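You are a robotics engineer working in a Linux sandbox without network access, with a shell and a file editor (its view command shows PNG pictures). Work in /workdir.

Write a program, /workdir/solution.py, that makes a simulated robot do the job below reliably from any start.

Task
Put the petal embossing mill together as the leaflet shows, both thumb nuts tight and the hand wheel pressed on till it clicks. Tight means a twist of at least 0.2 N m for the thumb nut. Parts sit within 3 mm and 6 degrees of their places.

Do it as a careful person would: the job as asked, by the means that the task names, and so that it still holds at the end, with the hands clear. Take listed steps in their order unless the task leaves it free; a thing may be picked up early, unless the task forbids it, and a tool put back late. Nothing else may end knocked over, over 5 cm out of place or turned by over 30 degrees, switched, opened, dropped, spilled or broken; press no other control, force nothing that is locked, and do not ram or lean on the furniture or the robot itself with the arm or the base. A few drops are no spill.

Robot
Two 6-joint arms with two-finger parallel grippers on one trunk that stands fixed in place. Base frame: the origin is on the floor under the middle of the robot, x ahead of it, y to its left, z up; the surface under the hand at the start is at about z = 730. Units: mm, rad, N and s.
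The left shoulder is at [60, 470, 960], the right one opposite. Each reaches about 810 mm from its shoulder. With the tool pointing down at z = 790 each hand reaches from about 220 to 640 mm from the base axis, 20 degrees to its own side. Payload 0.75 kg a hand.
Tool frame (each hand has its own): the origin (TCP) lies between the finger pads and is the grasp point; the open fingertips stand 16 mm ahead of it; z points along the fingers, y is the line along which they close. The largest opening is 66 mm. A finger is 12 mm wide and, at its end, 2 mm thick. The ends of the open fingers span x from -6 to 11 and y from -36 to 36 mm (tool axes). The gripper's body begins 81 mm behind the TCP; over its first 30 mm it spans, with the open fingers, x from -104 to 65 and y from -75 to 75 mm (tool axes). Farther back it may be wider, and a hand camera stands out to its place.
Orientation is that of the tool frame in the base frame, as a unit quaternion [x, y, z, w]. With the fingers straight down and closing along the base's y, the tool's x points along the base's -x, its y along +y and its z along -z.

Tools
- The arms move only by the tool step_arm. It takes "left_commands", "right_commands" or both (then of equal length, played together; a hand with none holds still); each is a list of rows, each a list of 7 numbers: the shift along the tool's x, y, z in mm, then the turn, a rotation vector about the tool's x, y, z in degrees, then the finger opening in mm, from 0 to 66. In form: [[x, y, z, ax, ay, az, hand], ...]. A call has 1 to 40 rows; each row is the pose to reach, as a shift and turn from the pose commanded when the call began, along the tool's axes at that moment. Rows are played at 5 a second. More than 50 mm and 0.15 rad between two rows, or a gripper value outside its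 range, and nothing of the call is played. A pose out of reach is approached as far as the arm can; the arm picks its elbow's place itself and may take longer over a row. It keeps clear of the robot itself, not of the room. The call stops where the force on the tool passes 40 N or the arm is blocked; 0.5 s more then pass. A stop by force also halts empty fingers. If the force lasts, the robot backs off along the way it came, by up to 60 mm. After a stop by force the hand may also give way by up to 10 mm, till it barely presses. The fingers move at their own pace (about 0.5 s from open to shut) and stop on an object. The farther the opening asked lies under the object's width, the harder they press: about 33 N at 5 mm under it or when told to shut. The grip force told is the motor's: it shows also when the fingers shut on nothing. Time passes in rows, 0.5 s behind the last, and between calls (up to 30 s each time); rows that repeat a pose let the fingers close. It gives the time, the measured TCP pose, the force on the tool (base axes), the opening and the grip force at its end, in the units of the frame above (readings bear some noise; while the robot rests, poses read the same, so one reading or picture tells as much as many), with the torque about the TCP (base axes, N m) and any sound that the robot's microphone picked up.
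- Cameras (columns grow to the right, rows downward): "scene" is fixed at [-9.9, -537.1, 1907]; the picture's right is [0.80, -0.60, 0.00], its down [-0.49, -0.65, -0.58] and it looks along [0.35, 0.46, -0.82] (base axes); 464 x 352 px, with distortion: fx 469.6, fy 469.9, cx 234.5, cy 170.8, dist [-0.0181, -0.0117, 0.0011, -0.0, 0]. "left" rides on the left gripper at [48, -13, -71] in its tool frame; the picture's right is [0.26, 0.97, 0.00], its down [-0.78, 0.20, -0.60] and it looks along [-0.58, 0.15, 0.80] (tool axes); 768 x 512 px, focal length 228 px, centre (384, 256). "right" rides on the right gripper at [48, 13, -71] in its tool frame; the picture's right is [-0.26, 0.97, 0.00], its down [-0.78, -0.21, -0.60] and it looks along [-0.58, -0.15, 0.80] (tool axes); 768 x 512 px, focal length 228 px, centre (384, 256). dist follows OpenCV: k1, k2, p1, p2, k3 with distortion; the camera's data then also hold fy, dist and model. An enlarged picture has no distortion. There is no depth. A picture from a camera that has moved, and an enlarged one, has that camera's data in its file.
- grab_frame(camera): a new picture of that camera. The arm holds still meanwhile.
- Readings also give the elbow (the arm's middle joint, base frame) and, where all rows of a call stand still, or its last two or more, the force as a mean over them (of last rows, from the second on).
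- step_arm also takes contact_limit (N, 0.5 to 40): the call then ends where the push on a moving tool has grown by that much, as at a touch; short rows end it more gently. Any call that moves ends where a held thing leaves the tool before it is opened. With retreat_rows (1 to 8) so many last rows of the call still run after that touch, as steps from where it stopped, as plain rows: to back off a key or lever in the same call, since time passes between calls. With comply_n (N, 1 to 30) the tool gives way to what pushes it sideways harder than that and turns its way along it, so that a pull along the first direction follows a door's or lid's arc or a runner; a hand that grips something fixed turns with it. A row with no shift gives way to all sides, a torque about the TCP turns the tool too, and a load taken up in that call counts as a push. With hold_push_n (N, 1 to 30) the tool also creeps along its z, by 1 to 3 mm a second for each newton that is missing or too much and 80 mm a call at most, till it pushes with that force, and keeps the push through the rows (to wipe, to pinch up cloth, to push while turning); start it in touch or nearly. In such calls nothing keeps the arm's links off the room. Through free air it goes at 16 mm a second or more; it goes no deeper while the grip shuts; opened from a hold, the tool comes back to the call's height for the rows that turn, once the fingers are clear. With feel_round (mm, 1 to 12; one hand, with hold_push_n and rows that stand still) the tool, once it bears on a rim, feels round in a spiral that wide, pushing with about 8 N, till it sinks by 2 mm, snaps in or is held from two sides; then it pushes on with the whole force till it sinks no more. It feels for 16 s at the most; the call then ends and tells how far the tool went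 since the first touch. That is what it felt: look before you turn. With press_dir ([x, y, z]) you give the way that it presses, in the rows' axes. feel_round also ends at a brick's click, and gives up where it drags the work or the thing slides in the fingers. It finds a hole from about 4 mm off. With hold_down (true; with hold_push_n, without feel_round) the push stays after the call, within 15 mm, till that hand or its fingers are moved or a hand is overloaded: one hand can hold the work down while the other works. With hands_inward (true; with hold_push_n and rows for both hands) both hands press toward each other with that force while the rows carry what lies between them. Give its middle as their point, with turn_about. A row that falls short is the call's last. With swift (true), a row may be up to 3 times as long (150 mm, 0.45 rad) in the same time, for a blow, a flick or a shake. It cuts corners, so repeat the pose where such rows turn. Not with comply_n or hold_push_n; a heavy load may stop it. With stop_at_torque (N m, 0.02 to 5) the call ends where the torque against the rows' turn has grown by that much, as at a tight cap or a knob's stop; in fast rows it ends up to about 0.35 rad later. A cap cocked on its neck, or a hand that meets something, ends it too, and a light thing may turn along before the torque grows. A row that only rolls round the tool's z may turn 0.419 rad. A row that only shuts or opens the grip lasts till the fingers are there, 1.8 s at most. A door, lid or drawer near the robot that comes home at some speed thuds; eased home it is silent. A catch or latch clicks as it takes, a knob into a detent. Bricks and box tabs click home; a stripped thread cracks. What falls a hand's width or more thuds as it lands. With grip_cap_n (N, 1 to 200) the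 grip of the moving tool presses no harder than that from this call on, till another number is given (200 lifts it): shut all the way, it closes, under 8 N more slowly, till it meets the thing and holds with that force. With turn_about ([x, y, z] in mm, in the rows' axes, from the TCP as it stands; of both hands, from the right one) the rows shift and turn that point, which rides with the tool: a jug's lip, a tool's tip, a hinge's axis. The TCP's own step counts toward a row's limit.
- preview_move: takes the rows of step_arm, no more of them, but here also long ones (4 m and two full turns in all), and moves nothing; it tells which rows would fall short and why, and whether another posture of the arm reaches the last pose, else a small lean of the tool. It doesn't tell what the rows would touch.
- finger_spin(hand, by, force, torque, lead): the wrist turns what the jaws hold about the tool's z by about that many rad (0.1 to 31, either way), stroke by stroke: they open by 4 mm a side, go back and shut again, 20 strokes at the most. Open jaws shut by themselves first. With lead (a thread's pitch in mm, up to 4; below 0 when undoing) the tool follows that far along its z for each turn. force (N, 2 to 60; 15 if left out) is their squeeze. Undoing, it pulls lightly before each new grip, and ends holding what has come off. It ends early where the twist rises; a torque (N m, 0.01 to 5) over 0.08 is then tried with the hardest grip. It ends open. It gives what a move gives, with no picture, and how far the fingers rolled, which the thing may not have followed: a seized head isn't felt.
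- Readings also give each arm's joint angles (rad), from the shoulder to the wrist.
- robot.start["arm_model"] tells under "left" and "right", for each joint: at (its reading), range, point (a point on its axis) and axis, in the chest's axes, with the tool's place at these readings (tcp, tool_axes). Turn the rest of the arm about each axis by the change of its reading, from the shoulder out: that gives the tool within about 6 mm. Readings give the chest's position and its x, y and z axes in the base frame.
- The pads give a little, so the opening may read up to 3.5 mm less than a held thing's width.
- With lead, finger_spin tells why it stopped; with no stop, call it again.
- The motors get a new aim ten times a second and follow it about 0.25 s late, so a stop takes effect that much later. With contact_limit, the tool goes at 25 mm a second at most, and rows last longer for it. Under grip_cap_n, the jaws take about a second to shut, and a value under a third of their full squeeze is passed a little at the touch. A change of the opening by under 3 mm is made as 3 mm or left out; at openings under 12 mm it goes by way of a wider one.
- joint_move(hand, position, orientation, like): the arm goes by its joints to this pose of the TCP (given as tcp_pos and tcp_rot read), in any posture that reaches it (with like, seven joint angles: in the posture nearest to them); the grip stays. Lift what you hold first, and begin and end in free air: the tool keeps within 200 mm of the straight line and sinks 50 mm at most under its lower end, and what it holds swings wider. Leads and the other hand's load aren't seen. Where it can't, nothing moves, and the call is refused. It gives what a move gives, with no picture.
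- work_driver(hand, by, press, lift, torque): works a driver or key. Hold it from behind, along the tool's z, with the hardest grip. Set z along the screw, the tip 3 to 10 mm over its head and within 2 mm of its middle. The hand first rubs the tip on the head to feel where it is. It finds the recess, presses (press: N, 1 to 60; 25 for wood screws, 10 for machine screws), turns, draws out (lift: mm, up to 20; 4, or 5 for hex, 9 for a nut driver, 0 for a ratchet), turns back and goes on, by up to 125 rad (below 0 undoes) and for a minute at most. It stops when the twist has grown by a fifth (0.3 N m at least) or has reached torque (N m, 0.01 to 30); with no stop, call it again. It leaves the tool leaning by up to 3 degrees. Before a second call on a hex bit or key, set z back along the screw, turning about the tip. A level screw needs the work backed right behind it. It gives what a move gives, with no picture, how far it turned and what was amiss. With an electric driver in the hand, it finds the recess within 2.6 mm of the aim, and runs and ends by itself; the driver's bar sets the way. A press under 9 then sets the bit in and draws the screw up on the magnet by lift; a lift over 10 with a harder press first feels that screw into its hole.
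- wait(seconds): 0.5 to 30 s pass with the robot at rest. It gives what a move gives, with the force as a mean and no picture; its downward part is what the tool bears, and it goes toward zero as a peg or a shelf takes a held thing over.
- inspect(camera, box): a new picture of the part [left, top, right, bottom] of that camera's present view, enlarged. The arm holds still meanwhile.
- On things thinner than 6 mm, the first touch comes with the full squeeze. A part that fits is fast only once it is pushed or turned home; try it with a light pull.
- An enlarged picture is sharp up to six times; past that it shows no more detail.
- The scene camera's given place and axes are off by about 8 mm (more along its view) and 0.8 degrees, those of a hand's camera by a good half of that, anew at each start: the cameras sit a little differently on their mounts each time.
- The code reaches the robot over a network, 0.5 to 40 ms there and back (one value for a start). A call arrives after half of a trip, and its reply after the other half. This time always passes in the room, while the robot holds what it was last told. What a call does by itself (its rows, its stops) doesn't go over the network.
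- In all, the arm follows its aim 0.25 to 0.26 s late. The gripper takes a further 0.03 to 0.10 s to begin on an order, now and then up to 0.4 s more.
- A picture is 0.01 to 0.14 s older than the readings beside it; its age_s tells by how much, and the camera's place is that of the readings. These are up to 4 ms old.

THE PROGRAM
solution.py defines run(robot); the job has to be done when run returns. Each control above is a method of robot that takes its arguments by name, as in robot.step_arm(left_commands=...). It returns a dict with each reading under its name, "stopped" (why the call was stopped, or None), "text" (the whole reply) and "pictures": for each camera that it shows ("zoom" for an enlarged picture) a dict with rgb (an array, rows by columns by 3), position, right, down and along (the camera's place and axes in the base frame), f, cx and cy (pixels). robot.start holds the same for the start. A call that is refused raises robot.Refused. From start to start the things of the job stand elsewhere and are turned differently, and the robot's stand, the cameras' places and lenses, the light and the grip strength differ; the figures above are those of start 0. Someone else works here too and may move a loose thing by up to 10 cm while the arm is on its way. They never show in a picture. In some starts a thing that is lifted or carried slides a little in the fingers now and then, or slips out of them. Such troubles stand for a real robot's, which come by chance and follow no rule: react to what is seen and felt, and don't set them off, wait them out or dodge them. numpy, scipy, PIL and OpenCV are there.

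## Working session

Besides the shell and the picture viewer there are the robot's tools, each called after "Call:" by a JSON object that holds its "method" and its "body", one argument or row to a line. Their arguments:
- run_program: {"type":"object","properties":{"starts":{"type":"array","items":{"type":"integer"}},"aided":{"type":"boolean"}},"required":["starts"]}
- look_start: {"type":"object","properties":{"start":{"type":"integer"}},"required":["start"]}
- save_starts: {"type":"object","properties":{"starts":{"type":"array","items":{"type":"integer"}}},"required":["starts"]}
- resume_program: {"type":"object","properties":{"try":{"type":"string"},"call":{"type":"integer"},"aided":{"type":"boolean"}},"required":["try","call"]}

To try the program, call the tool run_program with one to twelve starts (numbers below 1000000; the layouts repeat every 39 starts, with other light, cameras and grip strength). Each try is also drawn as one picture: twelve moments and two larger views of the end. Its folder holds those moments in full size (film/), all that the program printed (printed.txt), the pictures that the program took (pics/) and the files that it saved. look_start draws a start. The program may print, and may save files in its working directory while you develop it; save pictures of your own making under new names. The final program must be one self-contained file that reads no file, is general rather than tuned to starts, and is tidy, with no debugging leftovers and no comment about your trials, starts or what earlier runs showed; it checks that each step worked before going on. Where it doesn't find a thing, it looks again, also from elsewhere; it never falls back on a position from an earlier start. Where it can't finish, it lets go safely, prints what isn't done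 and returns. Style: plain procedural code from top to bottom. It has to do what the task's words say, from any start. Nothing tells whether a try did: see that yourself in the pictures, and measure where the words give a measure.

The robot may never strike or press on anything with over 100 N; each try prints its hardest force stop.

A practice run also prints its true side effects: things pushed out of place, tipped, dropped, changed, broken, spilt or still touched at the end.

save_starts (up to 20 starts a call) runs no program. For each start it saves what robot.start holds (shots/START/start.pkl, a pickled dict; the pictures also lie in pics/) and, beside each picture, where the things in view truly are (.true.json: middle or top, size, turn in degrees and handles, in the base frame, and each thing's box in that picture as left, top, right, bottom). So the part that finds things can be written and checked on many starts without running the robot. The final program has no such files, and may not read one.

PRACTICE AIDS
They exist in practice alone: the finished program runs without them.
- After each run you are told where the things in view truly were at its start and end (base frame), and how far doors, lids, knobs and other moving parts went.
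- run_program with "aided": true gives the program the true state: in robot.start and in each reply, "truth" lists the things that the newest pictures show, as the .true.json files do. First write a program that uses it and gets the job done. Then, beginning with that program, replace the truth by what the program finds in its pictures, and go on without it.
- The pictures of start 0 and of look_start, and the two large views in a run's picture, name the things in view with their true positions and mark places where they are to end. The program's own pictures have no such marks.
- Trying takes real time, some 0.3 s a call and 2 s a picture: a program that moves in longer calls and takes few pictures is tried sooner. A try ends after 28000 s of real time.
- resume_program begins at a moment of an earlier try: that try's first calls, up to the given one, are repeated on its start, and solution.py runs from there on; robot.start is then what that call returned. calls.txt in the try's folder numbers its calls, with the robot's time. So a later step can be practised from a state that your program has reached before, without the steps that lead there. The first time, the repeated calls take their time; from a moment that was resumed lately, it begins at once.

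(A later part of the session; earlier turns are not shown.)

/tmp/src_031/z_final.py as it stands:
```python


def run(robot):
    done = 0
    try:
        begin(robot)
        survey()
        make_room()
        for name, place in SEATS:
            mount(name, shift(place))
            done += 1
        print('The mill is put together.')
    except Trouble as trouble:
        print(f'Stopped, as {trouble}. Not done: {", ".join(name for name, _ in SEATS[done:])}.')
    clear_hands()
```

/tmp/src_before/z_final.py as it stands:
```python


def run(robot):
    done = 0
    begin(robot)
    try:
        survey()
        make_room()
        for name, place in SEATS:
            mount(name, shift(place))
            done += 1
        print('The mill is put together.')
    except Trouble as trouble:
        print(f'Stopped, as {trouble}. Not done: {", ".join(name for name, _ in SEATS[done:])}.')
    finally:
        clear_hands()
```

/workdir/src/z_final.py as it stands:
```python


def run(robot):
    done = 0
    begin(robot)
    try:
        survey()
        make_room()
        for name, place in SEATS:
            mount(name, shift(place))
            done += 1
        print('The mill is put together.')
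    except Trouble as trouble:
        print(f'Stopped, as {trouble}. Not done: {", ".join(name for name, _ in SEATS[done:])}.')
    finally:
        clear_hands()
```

Call:
{"method": "run_program", "body": {
  "starts": [340,335,312,315,323,326,330,342,349,318,321,345]
}}

```text
start 340: the program crashed; ended at 847 s after 501 calls; force stops 7, the hardest at 40 N; side effects: none; picture: runs/045_start340/film.png
truly, at the start (base frame, mm): rubber roller middle [390.0, 361.0, 763.0], turned 135.0 degrees; brass vein roller middle [390.0, -210.0, 763.0], turned 177.0 degrees; bearing block middle [289.0, 348.0, 739.0], turned -86.0 degrees; pressure block middle [634.0, 350.0, 747.0], turned 115.0 degrees; bearing block middle [339.0, -202.0, 755.0], turned -111.0 degrees; pressure block middle [594.0, 20.0, 747.0], turned 5.0 degrees; bridge plate middle [570.0, 350.0, 753.0], turned -90.0 degrees; feed table middle [527.0, -84.0, 761.0], turned 88.0 degrees; thumb nut middle [587.0, 217.0, 746.0], turned -29.0 degrees; thumb nut middle [497.0, -174.0, 746.0], turned 122.0 degrees; hand wheel middle [550.0, -256.0, 773.0], turned 90.0 degrees; mill frame middle [496.0, 80.0, 806.0], turned -90.0 degrees; purple craft board middle [480.0, 80.0, 751.0], turned -90.0 degrees
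truly, at the end (base frame, mm): rubber roller middle [510.0, 71.0, 797.0], turned 0.0 degrees; brass vein roller middle [510.0, 80.0, 833.0], turned 0.0 degrees; bearing block middle [510.0, 143.0, 822.0], turned -90.0 degrees; pressure block middle [510.0, 142.0, 846.0], turned 90.0 degrees; bearing block middle [509.0, 19.0, 822.0], turned -90.0 degrees; pressure block middle [463.0, -239.0, 747.0], turned 0.0 degrees; bridge plate middle [568.0, 351.0, 753.0], turned -90.0 degrees; feed table middle [345.0, -1.0, 761.0], turned 150.0 degrees; thumb nut middle [587.0, 218.0, 746.0], turned -29.0 degrees; thumb nut middle [497.0, -173.0, 746.0], turned 122.0 degrees; hand wheel middle [550.0, -256.0, 773.0], turned 90.0 degrees; teal painting shirt middle [572.0, -679.0, 762.0], its own corners (two of the hem, then the upper outer ends) [[651.0, -674.0, 731.0], [579.0, -683.0, 731.0], [523.0, -581.0, 731.0], [627.0, -756.0, 731.0]], the middle of its top edge [488.0, -657.0, 735.0], 20% lying open
Trying again, as the left arm has fallen short.
Trying again, as the left arm was stopped: stopped in row 38 (left hand): the force on the tool passed its limit at 40 N (the readings are from after the stop); the commanded pose is now the measured one.
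Trying again, as the left arm was stopped: stopped in row 38 (left hand): the force on the tool passed its limit at 40 N (the readings are from after the stop); the commanded pose is now the measured one.
Trying again, as the left arm was stopped: stopped in row 36 (left hand): the force on the tool passed its limit at 40 N (the readings are from after the stop); the commanded pose is now the measured one.
Trying again, as the left arm has fallen short.
Traceback (most recent call last):
  File "solution.py", line 2131, in mount
    thing = thing or put_in(name, seat)
                     ~~~~~~^^^^^^^^^^^^
  File "solution.py", line 2026, in put_in
    h = holding() or take(choose(name, seat), value)
                     ~~~~^^^^^^^^^^^^^^^^^^^^^^^^^^^
  File "solution.py", line 1805, in take
    return put_down(pick(thing, choice), value)
                    ~~~~^^^^^^^^^^^^^^^
  File "solution.py", line 1668, in pick
    glide(h, shift(30 * Z) @ tool_pose(h), 7)
    ~~~~~^^^^^^^^^^^^^^^^^^^^^^^^^^^^^^^^^^^^
  File "solution.py", line 828, in glide
    return follow(h, line(h, tool_pose(h), T), speed, **options)
  File "solution.py", line 816, in follow
    return drive(h, np.array([np.interp(marks, s, joint) for joint in q.T]).T, **options)
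  File "solution.py", line 793, in drive
    check_stop(h, reply)
    ~~~~~~~~~~^^^^^^^^^^
  File "solution.py", line 757, in check_stop
    raise Trouble(f'the {h} arm was stopped: {reply["stopped"]}')
<run_path>.Trouble: the right arm was stopped: stopped in row 6 (right hand): the force on the tool passed its limit at 40 N (the readings are from after the stop); the commanded pose is now the measured one

During handling of the above exception, another exception occurred:

Traceback (most recent call last):
  File "solution.py", line 2165, in run
    mount(name, shift(place))
    ~~~~~^^^^^^^^^^^^^^^^^^^^
  File "solution.py", line 2139, in mount
    recover(trouble)
            ^^^^^^^
NameError: name 'trouble' is not defined. Did you mean: 'Trouble'?

start 335: the program crashed; ended at 399 s after 265 calls; force stops 0; side effects: none; picture: runs/045_start335/film.png
truly, at the start (base frame, mm): rubber roller middle [440.0, 311.0, 763.0], turned 139.0 degrees; brass vein roller middle [440.0, -260.0, 763.0], turned -178.0 degrees; bearing block middle [516.0, 339.0, 755.0], turned 52.0 degrees; pressure block middle [372.0, 157.0, 747.0], turned -58.0 degrees; bearing block middle [452.0, -136.0, 755.0], turned -134.0 degrees; pressure block middle [718.0, -289.0, 739.0], turned -50.0 degrees; bridge plate middle [620.0, 300.0, 753.0], turned -90.0 degrees; feed table middle [651.0, -87.0, 761.0], turned -3.0 degrees; thumb nut middle [353.0, 220.0, 742.0], turned -104.0 degrees; thumb nut middle [679.0, 95.0, 746.0], turned -93.0 degrees; hand wheel middle [600.0, -306.0, 773.0], turned 90.0 degrees; mill frame middle [546.0, 30.0, 806.0], turned -90.0 degrees; purple craft board middle [530.0, 30.0, 751.0], turned -90.0 degrees
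truly, at the end (base frame, mm): rubber roller middle [560.0, 21.0, 797.0], turned 0.0 degrees; brass vein roller middle [439.0, -256.0, 763.0], turned -180.0 degrees; bearing block middle [560.0, 92.0, 822.0], turned 90.0 degrees; bearing block middle [560.0, -32.0, 822.0], turned 90.0 degrees; pressure block middle [718.0, -289.0, 739.0], turned -50.0 degrees; bridge plate middle [621.0, 299.0, 753.0], turned -90.0 degrees; feed table middle [400.0, -21.0, 754.0], turned 17.0 degrees; thumb nut middle [635.0, 146.0, 746.0], turned -73.0 degrees; hand wheel middle [600.0, -306.0, 773.0], turned 90.0 degrees
Trying again, as the brass roller has slipped.
Traceback (most recent call last):
  File "solution.py", line 2131, in mount
    thing = thing or put_in(name, seat)
                     ~~~~~~^^^^^^^^^^^^
  File "solution.py", line 2031, in put_in
    thing, as_held = W.arms[h].held, bring(h, seat)
                                     ~~~~~^^^^^^^^^
  File "solution.py", line 1872, in bring
    travel(h, joints_for(h, shift(rise) @ choice.T))
    ~~~~~~^^^^^^^^^^^^^^^^^^^^^^^^^^^^^^^^^^^^^^^^^^
  File "solution.py", line 914, in travel
    follow(h, route(h, goal), 30 if W.arms[h].held else 40)
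    ~~~~~~^^^^^^^^^^^^^^^^^^^^^^^^^^^^^^^^^^^^^^^^^^^^^^^^^
  File "solution.py", line 816, in follow
    return drive(h, np.array([np.interp(marks, s, joint) for joint in q.T]).T, **options)
  File "solution.py", line 793, in drive
    check_stop(h, reply)
    ~~~~~~~~~~^^^^^^^^^^
  File "solution.py", line 757, in check_stop
    raise Trouble(f'the {h} arm was stopped: {reply["stopped"]}')
<run_path>.Trouble: the right arm was stopped: stopped in row 7 (right hand): the held thing left the tool; the commanded pose is now the measured one

During handling of the above exception, another exception occurred:

Traceback (most recent call last):
  File "solution.py", line 2165, in run
    mount(name, shift(place))
    ~~~~~^^^^^^^^^^^^^^^^^^^^
  File "solution.py", line 2139, in mount
    recover(trouble)
            ^^^^^^^
NameError: name 'trouble' is not defined. Did you mean: 'Trouble'?

start 312: the program ran to its end; ended at 1353 s after 977 calls; force stops 0; side effects: none; picture: runs/045_start312/film.png
truly, at the start (base frame, mm): rubber roller middle [440.0, 310.0, 763.0], turned 104.0 degrees; brass vein roller middle [440.0, -260.0, 763.0], turned -170.0 degrees; bearing block middle [331.0, 202.0, 739.0], turned -74.0 degrees; pressure block middle [541.0, 391.0, 747.0], turned -86.0 degrees; bearing block middle [381.0, -34.0, 755.0], turned 42.0 degrees; pressure block middle [642.0, -72.0, 747.0], turned 106.0 degrees; bridge plate middle [620.0, 300.0, 753.0], turned -90.0 degrees; feed table middle [394.0, 43.0, 761.0], turned -158.0 degrees; thumb nut middle [521.0, 307.0, 746.0], turned 137.0 degrees; thumb nut middle [371.0, -276.0, 746.0], turned -31.0 degrees; hand wheel middle [600.0, -306.0, 773.0], turned 90.0 degrees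; mill frame middle [546.0, 30.0, 806.0], turned -90.0 degrees; purple craft board middle [530.0, 30.0, 751.0], turned -90.0 degrees
truly, at the end (base frame, mm): rubber roller middle [563.0, 20.0, 797.0], turned -1.0 degrees; brass vein roller middle [564.0, 29.0, 833.0], turned -1.0 degrees; bearing block middle [564.0, 91.0, 822.0], turned -91.0 degrees; pressure block middle [564.0, 91.0, 846.0], turned -91.0 degrees; bearing block middle [562.0, -33.0, 822.0], turned -91.0 degrees; pressure block middle [562.0, -33.0, 846.0], turned -91.0 degrees; bridge plate middle [563.0, 28.0, 859.0], turned -91.0 degrees; feed table middle [507.0, 29.0, 801.0], turned -91.0 degrees; thumb nut middle [583.0, 91.0, 870.0], turned -155.0 degrees; thumb nut middle [543.0, -33.0, 870.0], turned 107.0 degrees; hand wheel middle [562.0, -62.0, 797.0], turned -1.0 degrees
The mill is put together.

start 315: the program crashed; ended at 218 s after 127 calls; force stops 0; side effects: none; picture: runs/045_start315/film.png
truly, at the start (base frame, mm): rubber roller middle [390.0, 311.0, 763.0], turned 125.0 degrees; brass vein roller middle [390.0, -260.0, 763.0], turned 173.0 degrees; bearing block middle [296.0, 37.0, 751.0], turned -57.0 degrees; pressure block middle [437.0, 404.0, 747.0], turned -14.0 degrees; bearing block middle [540.0, -368.0, 755.0], turned -18.0 degrees; pressure block middle [623.0, -80.0, 747.0], turned 99.0 degrees; bridge plate middle [570.0, 300.0, 753.0], turned -90.0 degrees; feed table middle [477.0, -255.0, 761.0], turned 9.0 degrees; thumb nut middle [485.0, -163.0, 746.0], turned 176.0 degrees; thumb nut middle [465.0, 144.0, 746.0], turned -178.0 degrees; hand wheel middle [550.0, -306.0, 773.0], turned 90.0 degrees; mill frame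 middle [496.0, 30.0, 806.0], turned -90.0 degrees; purple craft board middle [480.0, 30.0, 751.0], turned -90.0 degrees
truly, at the end (base frame, mm): rubber roller middle [510.0, 21.0, 797.0], turned 0.0 degrees; brass vein roller middle [390.0, -260.0, 763.0], turned 164.0 degrees; bearing block middle [296.0, 37.0, 751.0], turned -57.0 degrees; pressure block middle [437.0, 404.0, 747.0], turned -14.0 degrees; bearing block middle [540.0, -368.0, 755.0], turned -18.0 degrees; pressure block middle [343.0, -48.0, 747.0], turned -179.0 degrees; bridge plate middle [570.0, 300.0, 753.0], turned -90.0 degrees; feed table middle [477.0, -255.0, 761.0], turned 9.0 degrees; thumb nut middle [485.0, -163.0, 746.0], turned 176.0 degrees; thumb nut middle [465.0, 144.0, 746.0], turned -178.0 degrees; hand wheel middle [550.0, -306.0, 773.0], turned 90.0 degrees; teal painting shirt middle [572.0, -729.0, 762.0], its own corners (two of the hem, then the upper outer ends) [[651.0, -724.0, 731.0], [579.0, -733.0, 731.0], [523.0, -631.0, 731.0], [627.0, -806.0, 731.0]], the middle of its top edge [488.0, -707.0, 735.0], 20% lying open
Traceback (most recent call last):
  File "solution.py", line 2131, in mount
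    thing = thing or put_in(name, seat)
                     ~~~~~~^^^^^^^^^^^^
  File "solution.py", line 2026, in put_in
    h = holding() or take(choose(name, seat), value)
                     ~~~~^^^^^^^^^^^^^^^^^^^^^^^^^^^
  File "solution.py", line 1795, in take
    return pick(thing, choice)
  File "solution.py", line 1648, in pick
    raise Trouble(f'the {kind.name} lies differently now')
<run_path>.Trouble: the bearing block lies differently now

During handling of the above exception, another exception occurred:

Traceback (most recent call last):
  File "solution.py", line 2165, in run
    mount(name, shift(place))
    ~~~~~^^^^^^^^^^^^^^^^^^^^
  File "solution.py", line 2139, in mount
    recover(trouble)
            ^^^^^^^
NameError: name 'trouble' is not defined. Did you mean: 'Trouble'?

start 323: the program crashed; ended at 295 s after 218 calls; force stops 0; side effects: none; picture: runs/045_start323/film.png
truly, at the start (base frame, mm): rubber roller middle [390.0, 410.0, 763.0], turned 117.0 degrees; brass vein roller middle [390.0, -160.0, 763.0], turned 173.0 degrees; bearing block middle [482.0, 448.0, 755.0], turned 30.0 degrees; pressure block middle [383.0, 205.0, 747.0], turned -121.0 degrees; bearing block middle [621.0, -252.0, 755.0], turned -113.0 degrees; pressure block middle [549.0, -154.0, 747.0], turned -118.0 degrees; bridge plate middle [570.0, 400.0, 753.0], turned -90.0 degrees; feed table middle [347.0, 66.0, 761.0], turned -89.0 degrees; thumb nut middle [429.0, -21.0, 746.0], turned 168.0 degrees; thumb nut middle [511.0, 16.0, 746.0], turned -104.0 degrees; hand wheel middle [550.0, -206.0, 773.0], turned 90.0 degrees; mill frame middle [496.0, 130.0, 806.0], turned -90.0 degrees; purple craft board middle [480.0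, 130.0, 751.0], turned -90.0 degrees
truly, at the end (base frame, mm): rubber roller middle [510.0, 121.0, 797.0], turned 0.0 degrees; brass vein roller middle [376.0, -20.0, 756.0], turned 51.0 degrees; bearing block middle [510.0, 192.0, 822.0], turned 90.0 degrees; bearing block middle [510.0, 68.0, 822.0], turned 90.0 degrees; pressure block middle [549.0, -154.0, 747.0], turned -118.0 degrees; bridge plate middle [570.0, 400.0, 753.0], turned -90.0 degrees; feed table middle [347.0, 66.0, 761.0], turned -89.0 degrees; thumb nut middle [429.0, -21.0, 746.0], turned 168.0 degrees; thumb nut middle [511.0, 16.0, 746.0], turned -104.0 degrees; hand wheel middle [550.0, -206.0, 773.0], turned 90.0 degrees; teal painting shirt middle [572.0, -629.0, 762.0], its own corners (two of the hem, then the upper outer ends) [[651.0, -625.0, 731.0], [579.0, -633.0, 731.0], [523.0, -531.0, 731.0], [627.0, -706.0, 731.0]], the middle of its top edge [488.0, -607.0, 735.0], 20% lying open; mill frame middle [496.0, 130.0, 806.0], turned -90.0 degrees; purple craft board middle [480.0, 130.0, 751.0], turned -90.0 degrees
Trying again, as the brass roller has slipped.
Traceback (most recent call last):
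  File "solution.py", line 2131, in mount
    thing = thing or put_in(name, seat)
                     ~~~~~~^^^^^^^^^^^^
  File "solution.py", line 2031, in put_in
    thing, as_held = W.arms[h].held, bring(h, seat)
                                     ~~~~~^^^^^^^^^
  File "solution.py", line 1872, in bring
    travel(h, joints_for(h, shift(rise) @ choice.T))
    ~~~~~~^^^^^^^^^^^^^^^^^^^^^^^^^^^^^^^^^^^^^^^^^^
  File "solution.py", line 914, in travel
    follow(h, route(h, goal), 30 if W.arms[h].held else 40)
    ~~~~~~^^^^^^^^^^^^^^^^^^^^^^^^^^^^^^^^^^^^^^^^^^^^^^^^^
  File "solution.py", line 816, in follow
    return drive(h, np.array([np.interp(marks, s, joint) for joint in q.T]).T, **options)
  File "solution.py", line 793, in drive
    check_stop(h, reply)
    ~~~~~~~~~~^^^^^^^^^^
  File "solution.py", line 757, in check_stop
    raise Trouble(f'the {h} arm was stopped: {reply["stopped"]}')
<run_path>.Trouble: the left arm was stopped: stopped in row 5 (left hand): the held thing left the tool; the commanded pose is now the measured one

During handling of the above exception, another exception occurred:

Traceback (most recent call last):
  File "solution.py", line 2165, in run
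    mount(name, shift(place))
    ~~~~~^^^^^^^^^^^^^^^^^^^^
  File "solution.py", line 2139, in mount
    recover(trouble)
            ^^^^^^^
NameError: name 'trouble' is not defined. Did you mean: 'Trouble'?

start 326: the program crashed; ended at 429 s after 297 calls; force stops 0; side effects: none; picture: runs/045_start326/film.png
truly, at the start (base frame, mm): rubber roller middle [390.0, 311.0, 763.0], turned 126.0 degrees; brass vein roller middle [390.0, -260.0, 763.0], turned 180.0 degrees; bearing block middle [442.0, 325.0, 755.0], turned 72.0 degrees; pressure block middle [340.0, 94.0, 747.0], turned 47.0 degrees; bearing block middle [367.0, 149.0, 755.0], turned 18.0 degrees; pressure block middle [292.0, -226.0, 739.0], turned -37.0 degrees; bridge plate middle [570.0, 300.0, 753.0], turned -90.0 degrees; feed table middle [608.0, 77.0, 761.0], turned 79.0 degrees; thumb nut middle [341.0, -147.0, 746.0], turned 127.0 degrees; thumb nut middle [508.0, -135.0, 746.0], turned -147.0 degrees; hand wheel middle [550.0, -306.0, 773.0], turned 90.0 degrees; mill frame middle [496.0, 30.0, 806.0], turned -90.0 degrees; purple craft board middle [480.0, 30.0, 751.0], turned -90.0 degrees
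truly, at the end (base frame, mm): rubber roller middle [511.0, 20.0, 797.0], turned 0.0 degrees; brass vein roller middle [509.0, 30.0, 833.0], turned 0.0 degrees; pressure block middle [510.0, 92.0, 846.0], turned -90.0 degrees; bearing block middle [510.0, -32.0, 822.0], turned 90.0 degrees; pressure block middle [293.0, -228.0, 739.0], turned 161.0 degrees; bridge plate middle [570.0, 300.0, 753.0], turned -90.0 degrees; feed table middle [344.0, -11.0, 761.0], turned 31.0 degrees; thumb nut middle [341.0, -147.0, 746.0], turned 127.0 degrees; thumb nut middle [508.0, -135.0, 746.0], turned -147.0 degrees; hand wheel middle [550.0, -306.0, 773.0], turned 90.0 degrees; teal painting shirt middle [572.0, -729.0, 762.0], its own corners (two of the hem, then the upper outer ends) [[651.0, -724.0, 731.0], [579.0, -733.0, 731.0], [523.0, -631.0, 731.0], [627.0, -806.0, 731.0]], the middle of its top edge [488.0, -707.0, 735.0], 20% lying open
Trying again, as the feed table lies differently now.
Traceback (most recent call last):
  File "solution.py", line 2131, in mount
    thing = thing or put_in(name, seat)
                     ~~~~~~^^^^^^^^^^^^
  File "solution.py", line 2026, in put_in
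    h = holding() or take(choose(name, seat), value)
                     ~~~~^^^^^^^^^^^^^^^^^^^^^^^^^^^
  File "solution.py", line 1795, in take
    return pick(thing, choice)
  File "solution.py", line 1678, in pick
    raise Trouble(f'the {kind.name} has slid in the fingers')
<run_path>.Trouble: the pressure block has slid in the fingers

During handling of the above exception, another exception occurred:

Traceback (most recent call last):
  File "solution.py", line 2165, in run
    mount(name, shift(place))
    ~~~~~^^^^^^^^^^^^^^^^^^^^
  File "solution.py", line 2139, in mount
    recover(trouble)
            ^^^^^^^
NameError: name 'trouble' is not defined. Did you mean: 'Trouble'?

start 330: the program crashed; ended at 742 s after 489 calls; force stops 0; side effects: none; picture: runs/045_start330/film.png
truly, at the start (base frame, mm): rubber roller middle [390.0, 360.0, 763.0], turned 127.0 degrees; brass vein roller middle [390.0, -210.0, 763.0], turned 179.0 degrees; bearing block middle [329.0, 118.0, 755.0], turned 142.0 degrees; pressure block middle [340.0, 50.0, 747.0], turned -54.0 degrees; bearing block middle [526.0, -21.0, 755.0], turned 76.0 degrees; pressure block middle [500.0, -205.0, 747.0], turned -168.0 degrees; bridge plate middle [570.0, 350.0, 753.0], turned -90.0 degrees; feed table middle [629.0, 57.0, 761.0], turned 71.0 degrees; thumb nut middle [299.0, 237.0, 740.0], turned 111.0 degrees; thumb nut middle [344.0, -19.0, 746.0], turned 47.0 degrees; hand wheel middle [550.0, -256.0, 773.0], turned 90.0 degrees; mill frame middle [496.0, 80.0, 806.0], turned -90.0 degrees; purple craft board middle [480.0, 80.0, 751.0], turned -90.0 degrees
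truly, at the end (base frame, mm): rubber roller middle [510.0, 70.0, 797.0], turned 0.0 degrees; brass vein roller middle [510.0, 79.0, 833.0], turned 0.0 degrees; bearing block middle [510.0, 142.0, 822.0], turned -90.0 degrees; pressure block middle [510.0, 142.0, 846.0], turned -90.0 degrees; bearing block middle [510.0, 18.0, 822.0], turned 90.0 degrees; pressure block middle [510.0, 18.0, 846.0], turned -90.0 degrees; bridge plate middle [510.0, 79.0, 859.0], turned 90.0 degrees; feed table middle [375.0, 199.0, 761.0], turned -180.0 degrees; thumb nut middle [299.0, 237.0, 740.0], turned 111.0 degrees; thumb nut middle [344.0, -19.0, 746.0], turned 47.0 degrees; hand wheel middle [550.0, -256.0, 773.0], turned 90.0 degrees; teal painting shirt middle [572.0, -679.0, 762.0], its own corners (two of the hem, then the upper outer ends) [[651.0, -675.0, 731.0], [579.0, -683.0, 731.0], [523.0, -581.0, 731.0], [627.0, -756.0, 731.0]], the middle of its top edge [488.0, -657.0, 735.0], 20% lying open
Trying again, as the thumb nut is not where it was.
Traceback (most recent call last):
  File "solution.py", line 2131, in mount
    thing = thing or put_in(name, seat)
                     ~~~~~~^^^^^^^^^^^^
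  File "solution.py", line 2026, in put_in
    h = holding() or take(choose(name, seat), value)
                     ~~~~^^^^^^^^^^^^^^^^^^^^^^^^^^^
  File "solution.py", line 1795, in take
    return pick(thing, choice)
  File "solution.py", line 1648, in pick
    raise Trouble(f'the {kind.name} lies differently now')
<run_path>.Trouble: the thumb nut lies differently now

During handling of the above exception, another exception occurred:

Traceback (most recent call last):
  File "solution.py", line 2165, in run
    mount(name, shift(place))
    ~~~~~^^^^^^^^^^^^^^^^^^^^
  File "solution.py", line 2139, in mount
    recover(trouble)
            ^^^^^^^
NameError: name 'trouble' is not defined. Did you mean: 'Trouble'?

start 342: the program crashed; ended at 400 s after 266 calls; force stops 0; side effects: none; picture: runs/045_start342/film.png
truly, at the start (base frame, mm): rubber roller middle [440.0, 310.0, 763.0], turned 127.0 degrees; brass vein roller middle [440.0, -260.0, 763.0], turned 177.0 degrees; bearing block middle [373.0, 141.0, 755.0], turned -99.0 degrees; pressure block middle [440.0, 76.0, 747.0], turned -31.0 degrees; bearing block middle [687.0, -279.0, 755.0], turned -78.0 degrees; pressure block middle [486.0, -300.0, 747.0], turned 46.0 degrees; bridge plate middle [620.0, 300.0, 753.0], turned -90.0 degrees; feed table middle [660.0, 61.0, 761.0], turned 57.0 degrees; thumb nut middle [366.0, -45.0, 746.0], turned 56.0 degrees; thumb nut middle [570.0, -126.0, 746.0], turned -96.0 degrees; hand wheel middle [600.0, -306.0, 773.0], turned 90.0 degrees; mill frame middle [546.0, 30.0, 806.0], turned -90.0 degrees; purple craft board middle [530.0, 30.0, 751.0], turned -90.0 degrees
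truly, at the end (base frame, mm): rubber roller middle [560.0, 21.0, 797.0], turned 0.0 degrees; brass vein roller middle [433.0, -4.0, 756.0], turned -149.0 degrees; bearing block middle [560.0, 92.0, 822.0], turned -90.0 degrees; pressure block middle [440.0, 76.0, 747.0], turned -31.0 degrees; bearing block middle [560.0, -32.0, 822.0], turned -90.0 degrees; pressure block middle [486.0, -300.0, 747.0], turned 46.0 degrees; bridge plate middle [620.0, 300.0, 753.0], turned -90.0 degrees; feed table middle [509.0, 204.0, 754.0], turned -9.0 degrees; thumb nut middle [366.0, -45.0, 746.0], turned 56.0 degrees; thumb nut middle [570.0, -126.0, 746.0], turned -96.0 degrees; hand wheel middle [600.0, -306.0, 773.0], turned 90.0 degrees
Traceback (most recent call last):
  File "solution.py", line 2131, in mount
    thing = thing or put_in(name, seat)
                     ~~~~~~^^^^^^^^^^^^
  File "solution.py", line 2026, in put_in
    h = holding() or take(choose(name, seat), value)
                     ~~~~^^^^^^^^^^^^^^^^^^^^^^^^^^^
  File "solution.py", line 1795, in take
    return pick(thing, choice)
  File "solution.py", line 1648, in pick
    raise Trouble(f'the {kind.name} lies differently now')
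<run_path>.Trouble: the brass roller lies differently now

During handling of the above exception, another exception occurred:

Traceback (most recent call last):
  File "solution.py", line 2165, in run
    mount(name, shift(place))
    ~~~~~^^^^^^^^^^^^^^^^^^^^
  File "solution.py", line 2139, in mount
    recover(trouble)
            ^^^^^^^
NameError: name 'trouble' is not defined. Did you mean: 'Trouble'?

start 349: the program crashed; ended at 265 s after 94 calls; force stops 0; side effects: none; picture: runs/045_start349/film.png
truly, at the start (base frame, mm): rubber roller middle [440.0, 410.0, 763.0], turned 113.0 degrees; brass vein roller middle [440.0, -160.0, 763.0], turned 168.0 degrees; bearing block middle [648.0, 255.0, 755.0], turned -75.0 degrees; pressure block middle [343.0, 394.0, 739.0], turned 158.0 degrees; bearing block middle [365.0, -221.0, 755.0], turned -62.0 degrees; pressure block middle [370.0, -119.0, 747.0], turned 134.0 degrees; bridge plate middle [620.0, 400.0, 753.0], turned -90.0 degrees; feed table middle [546.0, -120.0, 761.0], turned -180.0 degrees; thumb nut middle [351.0, 324.0, 741.0], turned 73.0 degrees; thumb nut middle [373.0, -48.0, 746.0], turned -51.0 degrees; hand wheel middle [600.0, -206.0, 773.0], turned 90.0 degrees; mill frame middle [546.0, 130.0, 806.0], turned -90.0 degrees; purple craft board middle [530.0, 130.0, 751.0], turned -90.0 degrees
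truly, at the end (base frame, mm): rubber roller middle [440.0, 410.0, 763.0], turned 113.0 degrees; brass vein roller middle [440.0, -160.0, 763.0], turned 168.0 degrees; bearing block middle [648.0, 255.0, 755.0], turned -75.0 degrees; pressure block middle [343.0, 394.0, 739.0], turned 158.0 degrees; bearing block middle [365.0, -221.0, 755.0], turned -62.0 degrees; pressure block middle [370.0, -119.0, 747.0], turned 134.0 degrees; bridge plate middle [620.0, 400.0, 753.0], turned -90.0 degrees; feed table middle [546.0, -120.0, 761.0], turned -180.0 degrees; thumb nut middle [351.0, 324.0, 741.0], turned 73.0 degrees; thumb nut middle [373.0, -48.0, 746.0], turned -51.0 degrees; hand wheel middle [600.0, -206.0, 773.0], turned 90.0 degrees; teal painting shirt middle [622.0, -629.0, 762.0], its own corners (two of the hem, then the upper outer ends) [[701.0, -625.0, 731.0], [629.0, -633.0, 731.0], [573.0, -531.0, 731.0], [677.0, -706.0, 731.0]], the middle of its top edge [538.0, -607.0, 735.0], 20% lying open
Traceback (most recent call last):
  File "solution.py", line 2131, in mount
    thing = thing or put_in(name, seat)
                     ~~~~~~^^^^^^^^^^^^
  File "solution.py", line 2026, in put_in
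    h = holding() or take(choose(name, seat), value)
                     ~~~~^^^^^^^^^^^^^^^^^^^^^^^^^^^
  File "solution.py", line 1795, in take
    return pick(thing, choice)
  File "solution.py", line 1648, in pick
    raise Trouble(f'the {kind.name} lies differently now')
<run_path>.Trouble: the rubber roller lies differently now

During handling of the above exception, another exception occurred:

Traceback (most recent call last):
  File "solution.py", line 2165, in run
    mount(name, shift(place))
    ~~~~~^^^^^^^^^^^^^^^^^^^^
  File "solution.py", line 2139, in mount
    recover(trouble)
            ^^^^^^^
NameError: name 'trouble' is not defined. Did you mean: 'Trouble'?

start 318: the program crashed; ended at 1054 s after 630 calls; force stops 0; side effects: none; picture: runs/045_start318/film.png
truly, at the start (base frame, mm): rubber roller middle [340.0, 310.0, 763.0], turned 126.0 degrees; brass vein roller middle [340.0, -260.0, 763.0], turned 166.0 degrees; bearing block middle [345.0, -43.0, 755.0], turned 105.0 degrees; pressure block middle [298.0, 101.0, 747.0], turned -39.0 degrees; bearing block middle [596.0, -194.0, 755.0], turned -19.0 degrees; pressure block middle [480.0, -98.0, 747.0], turned -179.0 degrees; bridge plate middle [520.0, 300.0, 753.0], turned -90.0 degrees; feed table middle [580.0, -265.0, 761.0], turned -75.0 degrees; thumb nut middle [391.0, -82.0, 746.0], turned -8.0 degrees; thumb nut middle [350.0, -363.0, 746.0], turned 24.0 degrees; hand wheel middle [500.0, -306.0, 773.0], turned 90.0 degrees; mill frame middle [446.0, 30.0, 806.0], turned -90.0 degrees; purple craft board middle [430.0, 30.0, 751.0], turned -90.0 degrees
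truly, at the end (base frame, mm): rubber roller middle [462.0, 15.0, 797.0], turned -3.0 degrees; brass vein roller middle [463.0, 25.0, 833.0], turned -3.0 degrees; bearing block middle [466.0, 87.0, 822.0], turned 87.0 degrees; bearing block middle [459.0, -37.0, 822.0], turned -94.0 degrees; pressure block middle [459.0, -37.0, 846.0], turned 86.0 degrees; bridge plate middle [462.0, 24.0, 859.0], turned -94.0 degrees; feed table middle [581.0, -265.0, 761.0], turned -75.0 degrees; thumb nut middle [485.0, 85.0, 870.0], turned -123.0 degrees; thumb nut middle [439.0, -36.0, 870.0], turned -166.0 degrees; hand wheel middle [501.0, -306.0, 773.0], turned 90.0 degrees; teal painting shirt middle [522.0, -729.0, 762.0], its own corners (two of the hem, then the upper outer ends) [[601.0, -725.0, 731.0], [529.0, -733.0, 731.0], [473.0, -631.0, 731.0], [577.0, -806.0, 731.0]], the middle of its top edge [438.0, -707.0, 735.0], 20% lying open
Traceback (most recent call last):
  File "solution.py", line 2133, in mount
    thing.seat = tighten(thing, seat) if name == 'thumb nut' else seat
                 ~~~~~~~^^^^^^^^^^^^^
  File "solution.py", line 2093, in tighten
    done, hard = stroke(h, centre, angle, stop_at_torque=TWIST)
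                 ~~~~~~^^^^^^^^^^^^^^^^^^^^^^^^^^^^^^^^^^^^^^^^
  File "solution.py", line 2068, in stroke
    reply = drive(h, joints_for(h, poses[1:]), **options)
  File "solution.py", line 793, in drive
    check_stop(h, reply)
    ~~~~~~~~~~^^^^^^^^^^
  File "solution.py", line 757, in check_stop
    raise Trouble(f'the {h} arm was stopped: {reply["stopped"]}')
<run_path>.Trouble: the right arm was stopped: stopped in row 19 (right hand): the held thing left the tool; the commanded pose is now the measured one

During handling of the above exception, another exception occurred:

Traceback (most recent call last):
  File "solution.py", line 2165, in run
    mount(name, shift(place))
    ~~~~~^^^^^^^^^^^^^^^^^^^^
  File "solution.py", line 2139, in mount
    recover(trouble)
            ^^^^^^^
NameError: name 'trouble' is not defined. Did you mean: 'Trouble'?

start 321: the program ran to its end; ended at 1084 s after 711 calls; force stops 0; side effects: none; picture: runs/045_start321/film.png
truly, at the start (base frame, mm): rubber roller middle [340.0, 310.0, 763.0], turned 133.0 degrees; brass vein roller middle [340.0, -260.0, 763.0], turned 179.0 degrees; bearing block middle [278.0, 31.0, 755.0], turned 55.0 degrees; pressure block middle [586.0, 162.0, 747.0], turned -1.0 degrees; bearing block middle [490.0, 185.0, 755.0], turned -168.0 degrees; pressure block middle [347.0, 54.0, 747.0], turned 105.0 degrees; bridge plate middle [520.0, 300.0, 753.0], turned -90.0 degrees; feed table middle [542.0, -126.0, 761.0], turned 126.0 degrees; thumb nut middle [293.0, 191.0, 746.0], turned 139.0 degrees; thumb nut middle [575.0, -238.0, 746.0], turned -167.0 degrees; hand wheel middle [500.0, -306.0, 773.0], turned 90.0 degrees; mill frame middle [446.0,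 30.0, 806.0], turned -90.0 degrees; purple craft board middle [430.0, 30.0, 751.0], turned -90.0 degrees
truly, at the end (base frame, mm): rubber roller middle [459.0, 21.0, 797.0], turned 0.0 degrees; brass vein roller middle [459.0, 30.0, 833.0], turned 0.0 degrees; bearing block middle [460.0, -32.0, 822.0], turned -90.0 degrees; pressure block middle [459.0, 92.0, 846.0], turned 90.0 degrees; bearing block middle [459.0, 92.0, 822.0], turned -90.0 degrees; pressure block middle [460.0, -32.0, 846.0], turned 90.0 degrees; bridge plate middle [459.0, 29.0, 859.0], turned 90.0 degrees; feed table middle [404.0, 29.0, 801.0], turned 91.0 degrees; thumb nut middle [479.0, 92.0, 870.0], turned -43.0 degrees; thumb nut middle [441.0, -32.0, 870.0], turned -170.0 degrees; hand wheel middle [459.0, -62.0, 797.0], turned 0.0 degrees; teal painting shirt middle [522.0, -729.0, 762.0], its own corners (two of the hem, then the upper outer ends) [[601.0, -725.0, 731.0], [529.0, -733.0, 731.0], [473.0, -631.0, 731.0], [577.0, -806.0, 731.0]], the middle of its top edge [438.0, -707.0, 735.0], 20% lying open
The mill is put together.

start 345: the program ran to its end; ended at 1294 s after 818 calls; force stops 0; side effects: none; picture: runs/045_start345/film.png
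truly, at the start (base frame, mm): rubber roller middle [340.0, 310.0, 763.0], turned 127.0 degrees; brass vein roller middle [340.0, -260.0, 763.0], turned -176.0 degrees; bearing block middle [411.0, 343.0, 755.0], turned -158.0 degrees; pressure block middle [582.0, 55.0, 747.0], turned -132.0 degrees; bearing block middle [284.0, 44.0, 755.0], turned 179.0 degrees; pressure block middle [570.0, -292.0, 747.0], turned 112.0 degrees; bridge plate middle [520.0, 300.0, 753.0], turned -90.0 degrees; feed table middle [566.0, -11.0, 761.0], turned 11.0 degrees; thumb nut middle [308.0, -55.0, 746.0], turned 80.0 degrees; thumb nut middle [347.0, 166.0, 746.0], turned 56.0 degrees; hand wheel middle [500.0, -306.0, 773.0], turned 90.0 degrees; mill frame middle [446.0, 30.0, 806.0], turned -90.0 degrees; purple craft board middle [430.0, 30.0, 751.0], turned -90.0 degrees; embossing mill leaflet middle [730.0, 164.0, 863.0], turned -92.0 degrees
truly, at the end (base frame, mm): rubber roller middle [462.0, 21.0, 797.0], turned 0.0 degrees; brass vein roller middle [463.0, 31.0, 833.0], turned 0.0 degrees; bearing block middle [463.0, 92.0, 822.0], turned -90.0 degrees; pressure block middle [463.0, 92.0, 846.0], turned 90.0 degrees; bearing block middle [463.0, -32.0, 822.0], turned 90.0 degrees; pressure block middle [463.0, -32.0, 846.0], turned -90.0 degrees; bridge plate middle [462.0, 29.0, 859.0], turned 90.0 degrees; feed table middle [407.0, 30.0, 801.0], turned 90.0 degrees; thumb nut middle [443.0, -32.0, 870.0], turned 29.0 degrees; thumb nut middle [481.0, 92.0, 870.0], turned -87.0 degrees; hand wheel middle [463.0, -61.0, 797.0], turned 0.0 degrees; teal painting shirt middle [522.0, -729.0, 762.0], its own corners (two of the hem, then the upper outer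 ends) [[601.0, -725.0, 731.0], [529.0, -733.0, 731.0], [473.0, -631.0, 731.0], [577.0, -806.0, 731.0]], the middle of its top edge [438.0, -707.0, 735.0], 20% lying open
The mill is put together.
```

```bash
cd /workdir; cat build_final.sh; grep -n "except Trouble" -A1 solution.py | head -60; grep -n "force on the tool\|left the tool" runs/045_start340/calls.txt | cut -c1-200 | head; head -c 600 runs/045_start340/calls.txt; ls runs/045_start340 runs/045_start340/film; ls runs/045_start340/pics | wc -l
```

```text
#!/bin/bash
cd /workdir/src; cat [a-h]_*.py z_final.py | grep -v '#D$' | python -c "
import sys,re
s=sys.stdin.read()
s=re.sub(r'except Trouble as trouble:\n(\s+)(continue|recover\(\)|troubles)',r'except Trouble:\n\1\2',s)
open('${1:-/workdir/solution.py}','w').write(s)"
python -m py_compile ${1:-/workdir/solution.py} && wc -l ${1:-/workdir/solution.py}
1115:    except Trouble:
1116-        return False
--
1291:        except Trouble:
1292-            continue
--
1662:    except Trouble:
1663-        let_go(h, 13)
--
1956:    except Trouble:
1957-        glide(h, shift(short_of(h, outside, way) * way) @ tool_pose(h), 6)
--
2009:        except Trouble:
2010-            continue
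--
2122:        except Trouble as trouble:
2123-            recover(trouble)
--
2135:        except Trouble:
2136-            troubles += 1
--
2154:            except Trouble as trouble:
2155-                recover(trouble)
--
2168:    except Trouble as trouble:
2169-        print(f'Stopped, as {trouble}. Not done: {", ".join(name for name, _ in SEATS[done:])}.')
1 2.7 s joint_move
2 3.4 s joint_move
3 6.2 s step_arm
4 11.0 s step_arm
5 11.0 s grab_frame
6 11.1 s inspect
7 19.2 s step_arm
8 19.2 s grab_frame
9 19.3 s inspect
10 24.6 s step_arm
11 24.6 s grab_frame
12 24.7 s inspect
13 33.5 s step_arm
14 34.2 s step_arm
15 38.8 s step_arm
16 38.8 s grab_frame
17 38.8 s inspect
18 45.8 s step_arm
19 45.8 s grab_frame
20 45.9 s inspect
21 54.6 s step_arm
22 56.6 s step_arm
23 56.6 s grab_frame
24 56.6 s inspect
25 57.2 s inspect
26 57.7 s inspect
27 59.2 s inspect
28 65.4 s step_arm
29 65.4 s grab_frame
30 65.5 s inspect
31 65.9 s inspect
32 74.9 s step_aruns/045_start340:
calls.txt
film
film.png
pics
printed.txt
solution.py

runs/045_start340/film:
00_0s.png
01_33s.png
02_65s.png
03_106s.png
04_139s.png
05_186s.png
06_244s.png
07_322s.png
08_423s.png
09_558s.png
10_694s.png
11_847s.png
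258
```

View /workdir/runs/045_start340/film.png

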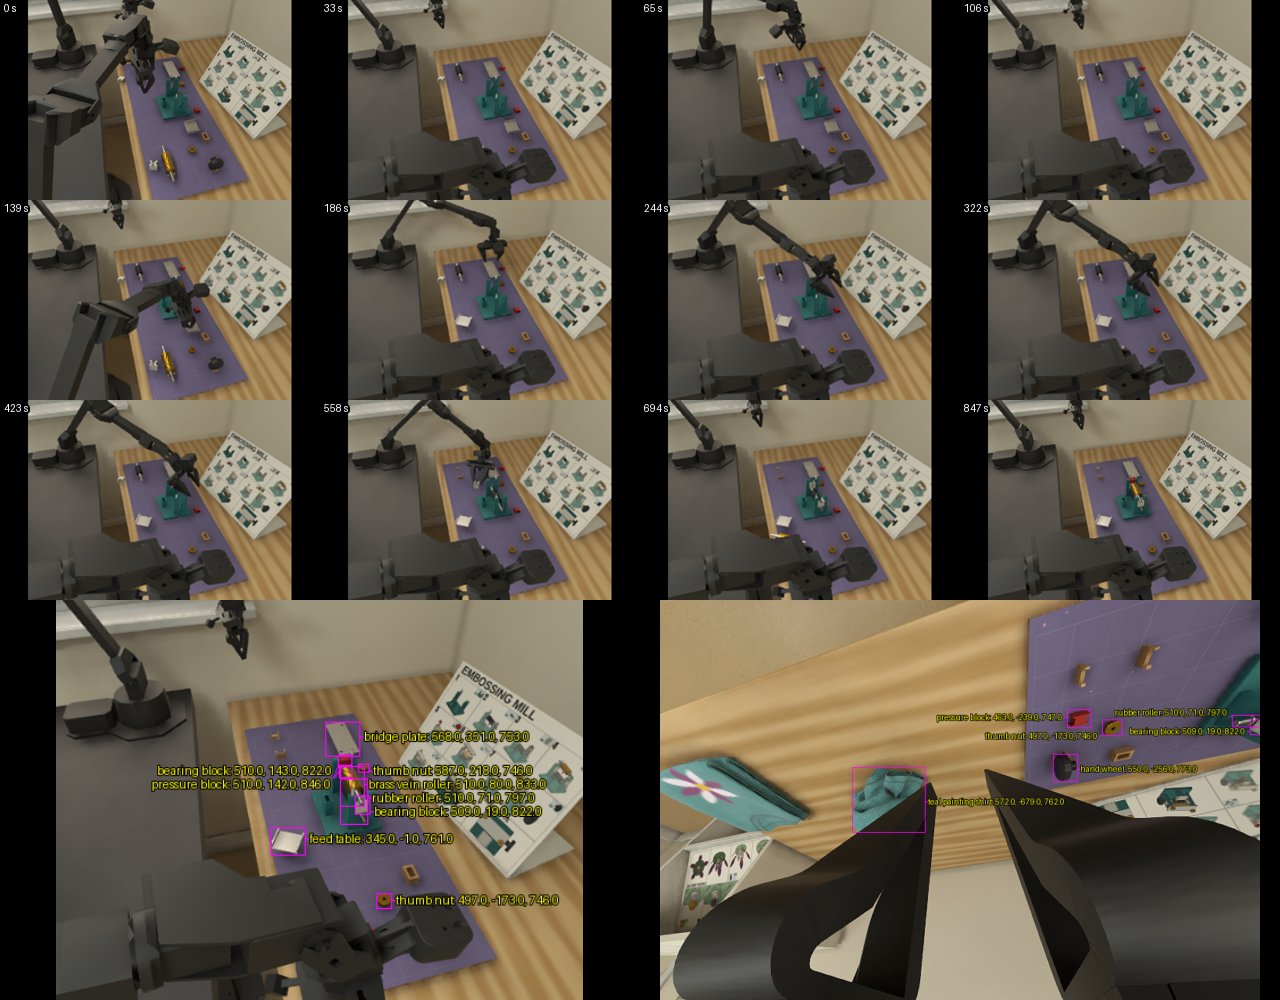

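```bash
cd /workdir; cat > build_final.sh <<'EOF'
#!/bin/bash
cd /workdir/src; cat [a-h]_*.py z_final.py | grep -v '#D$' | python -c "
import sys,re
s=sys.stdin.read()
s=re.sub(r'except Trouble as trouble:\n(\s+)(continue)',r'except Trouble:\n\1\2',s)
open('${1:-/workdir/solution.py}','w').write(s)"
python /workdir/dev/names.py ${1:-/workdir/solution.py} && wc -l ${1:-/workdir/solution.py}
EOF
cat > dev/names.py <<'EOF'
import sys,dis,builtins,types,ast,re
src=open(sys.argv[1]).read(); code=compile(src,'s','exec'); g={}; exec(code,g); bad=0
def walk(c):
    global bad
    for i in dis.get_instructions(c):
        if i.opname in('LOAD_GLOBAL','LOAD_NAME') and i.argval not in g and not hasattr(builtins,i.argval) and not i.argval.startswith('__'):
            print('UNDEFINED',i.argval,'in',c.co_name,i.positions.lineno); bad=1
    for k in c.co_consts:
        if isinstance(k,types.CodeType): walk(k)
walk(code)
tree=ast.parse(src); defs={n.name:n for n in tree.body if isinstance(n,ast.FunctionDef)}
import inspect
for f in defs.values():
    local={n.id for n in ast.walk(f) if isinstance(n,ast.Name) and isinstance(n.ctx,ast.Store)}|{a.arg for n in ast.walk(f) if isinstance(n,ast.arguments) for a in n.args}|{n.name for n in ast.walk(f) if isinstance(n,ast.FunctionDef) and n is not f}
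    loads={n.id for n in ast.walk(f) if isinstance(n,ast.Name) and isinstance(n.ctx,ast.Load)}
    for v in local-loads-{'_'}: print('unused',v,'in',f.name)
    for n in ast.walk(f):
        if isinstance(n,ast.Call) and isinstance(n.func,ast.Name) and n.func.id in defs:
            if n.func.id in local: print('SHADOWED call',n.func.id,'in',f.name,n.lineno); continue
            if any(isinstance(a,ast.Starred) for a in n.args) or any(k.arg is None for k in n.keywords): continue
            try: inspect.signature(g[n.func.id]).bind(*n.args,**{k.arg:1 for k in n.keywords})
            except TypeError as e: print('BAD CALL',n.func.id,n.lineno,e); bad=1
for name in list(defs)+[t.id for n in tree.body if isinstance(n,ast.Assign) for x in n.targets for t in ast.walk(x) if isinstance(t,ast.Name)]:
    if len(re.findall(r'\b'+name+r'\b',src))<2 and name!='run': print('never used',name)
attrs={n.attr for n in ast.walk(tree) if isinstance(n,ast.Attribute) and isinstance(n.ctx,ast.Load) and isinstance(n.value,ast.Name) and n.value.id in('W','arm','thing','t','kind','choice','V','fit','best')}
stored={n.attr for n in ast.walk(tree) if isinstance(n,ast.Attribute) and isinstance(n.ctx,ast.Store)}|{k.arg for n in ast.walk(tree) if isinstance(n,ast.Call) for k in n.keywords}|{n.value for n in ast.walk(tree) if isinstance(n,ast.Constant)}
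print('attributes never set:',attrs-stored)
sys.exit(bad)
EOF
python dev/names.py runs/045_start340/solution.py; echo ---; ./build_final.sh; sed -n '95,150p' runs/045_start340/calls.txt | tr '\n' ';' | cut -c1-1500; echo; sed -n '560,630p' runs/045_start318/calls.txt | tr '\n' ';' | cut -c1-1800; cat runs/045_start340/printed.txt | head -12 | cut -c1-120
```

```text
UNDEFINED trouble in mount 2139
unused points in sweep
unused attempt in insert
attributes never set: set()
---
unused points in sweep
unused attempt in insert
attributes never set: set()
2171 /workdir/solution.py
95 194.0 s joint_move;96 194.7 s joint_move;97 195.5 s joint_move;98 196.6 s step_arm;99 198.6 s step_arm;100 199.3 s joint_move;101 200.3 s wait;102 207.9 s step_arm;103 207.9 s inspect;104 217.6 s step_arm;105 218.4 s joint_move;106 220.6 s step_arm;107 231.4 s step_arm;108 231.4 s inspect;109 243.6 s step_arm;110 244.5 s joint_move;111 246.6 s step_arm;112 258.1 s step_arm;113 258.1 s inspect;114 269.9 s step_arm;115 270.8 s joint_move;116 272.9 s step_arm;117 284.3 s step_arm;118 284.3 s inspect;119 296.3 s step_arm;120 297.1 s joint_move;121 299.3 s step_arm;122 310.5 s step_arm;123 310.5 s inspect;124 321.8 s step_arm;125 322.6 s joint_move;126 324.7 s step_arm;127 335.8 s step_arm;128 335.8 s inspect;129 347.7 s step_arm;130 348.3 s joint_move;131 351.1 s step_arm;132 361.9 s step_arm;133 361.9 s inspect;134 373.2 s step_arm;135 374.0 s joint_move;136 376.1 s step_arm;137 387.3 s step_arm;138 387.3 s inspect;139 398.7 s step_arm;140 399.4 s joint_move;141 401.6 s step_arm;142 412.0 s step_arm;143 412.0 s inspect;144 422.9 s step_arm;145 423.7 s joint_move;146 425.8 s step_arm;147 436.4 s step_arm;148 436.4 s inspect;149 448.0 s step_arm;150 448.9 s joint_move;

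560 882.1 s step_arm;561 883.6 s step_arm;562 888.4 s step_arm;563 888.4 s inspect;564 889.6 s step_arm;565 895.6 s step_arm;566 897.1 s step_arm;567 902.1 s step_arm;568 902.1 s inspect;569 903.3 s step_arm;570 909.8 s step_arm;571 911.4 s step_arm;572 916.1 s step_arm;573 916.2 s inspect;574 917.4 s step_arm;575 923.5 s step_arm;576 925.1 s step_arm;577 929.8 s step_arm;578 929.9 s inspect;579 931.1 s step_arm;580 936.8 s step_arm;581 938.4 s step_arm;582 943.1 s step_arm;583 943.1 s inspect;584 944.4 s step_arm;585 950.1 s step_arm;586 951.7 s step_arm;587 956.4 s step_arm;588 956.5 s inspect;589 957.7 s step_arm;590 963.4 s step_arm;591 965.0 s step_arm;592 969.7 s step_arm;593 969.8 s inspect;594 970.6 s joint_move;595 971.4 s joint_move;596 972.6 s step_arm;597 978.3 s step_arm;598 979.7 s step_arm;599 984.4 s step_arm;600 984.5 s inspect;601 985.7 s step_arm;602 992.2 s step_arm;603 993.8 s step_arm;604 998.5 s step_arm;605 998.5 s inspect;606 999.8 s step_arm;607 1005.9 s step_arm;608 1007.9 s step_arm;609 1012.6 s step_arm;610 1012.7 s inspect;611 1013.9 s step_arm;612 1019.6 s step_arm;613 1021.2 s step_arm;614 1025.9 s step_arm;615 1026.0 s inspect;616 1027.2 s step_arm;617 1031.8 s step_arm;618 1032.5 s joint_move;619 1033.7 s step_arm;620 1036.8 s step_arm;621 1036.8 s inspect;622 1037.7 s joint_move;623 1038.5 s joint_move;624 1039.6 s step_arm;625 1045.5 s step_arm;626 1046.3 s joint_move;627 1047.4 s step_arm;628 1049.6 s step_arm;629 1050.6 s step_arm;630 1054.2 s step_arm;
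Trying again, as the left arm was stopped: stopped in row 5 (left hand): the held thing left the tool; the commanded pos
Trying again, as the left arm was stopped: stopped in row 30 (left hand): the force on the tool passed its limit at 40 N
Trying again, as the left arm has fallen short.
Trying again, as the left arm has fallen short.
Trying again, as the left arm has fallen short.
Trying again, as the left arm was stopped: stopped in row 36 (left hand): the force on the tool passed its limit at 40 N
Trying again, as the left arm has fallen short.
Trying again, as the left arm was stopped: stopped in row 38 (left hand): the force on the tool passed its limit at 40 N
Trying again, as the left arm was stopped: stopped in row 38 (left hand): the force on the tool passed its limit at 40 N
Trying again, as the left arm was stopped: stopped in row 36 (left hand): the force on the tool passed its limit at 40 N
Trying again, as the left arm has fallen short.
Traceback (most recent call last):
```

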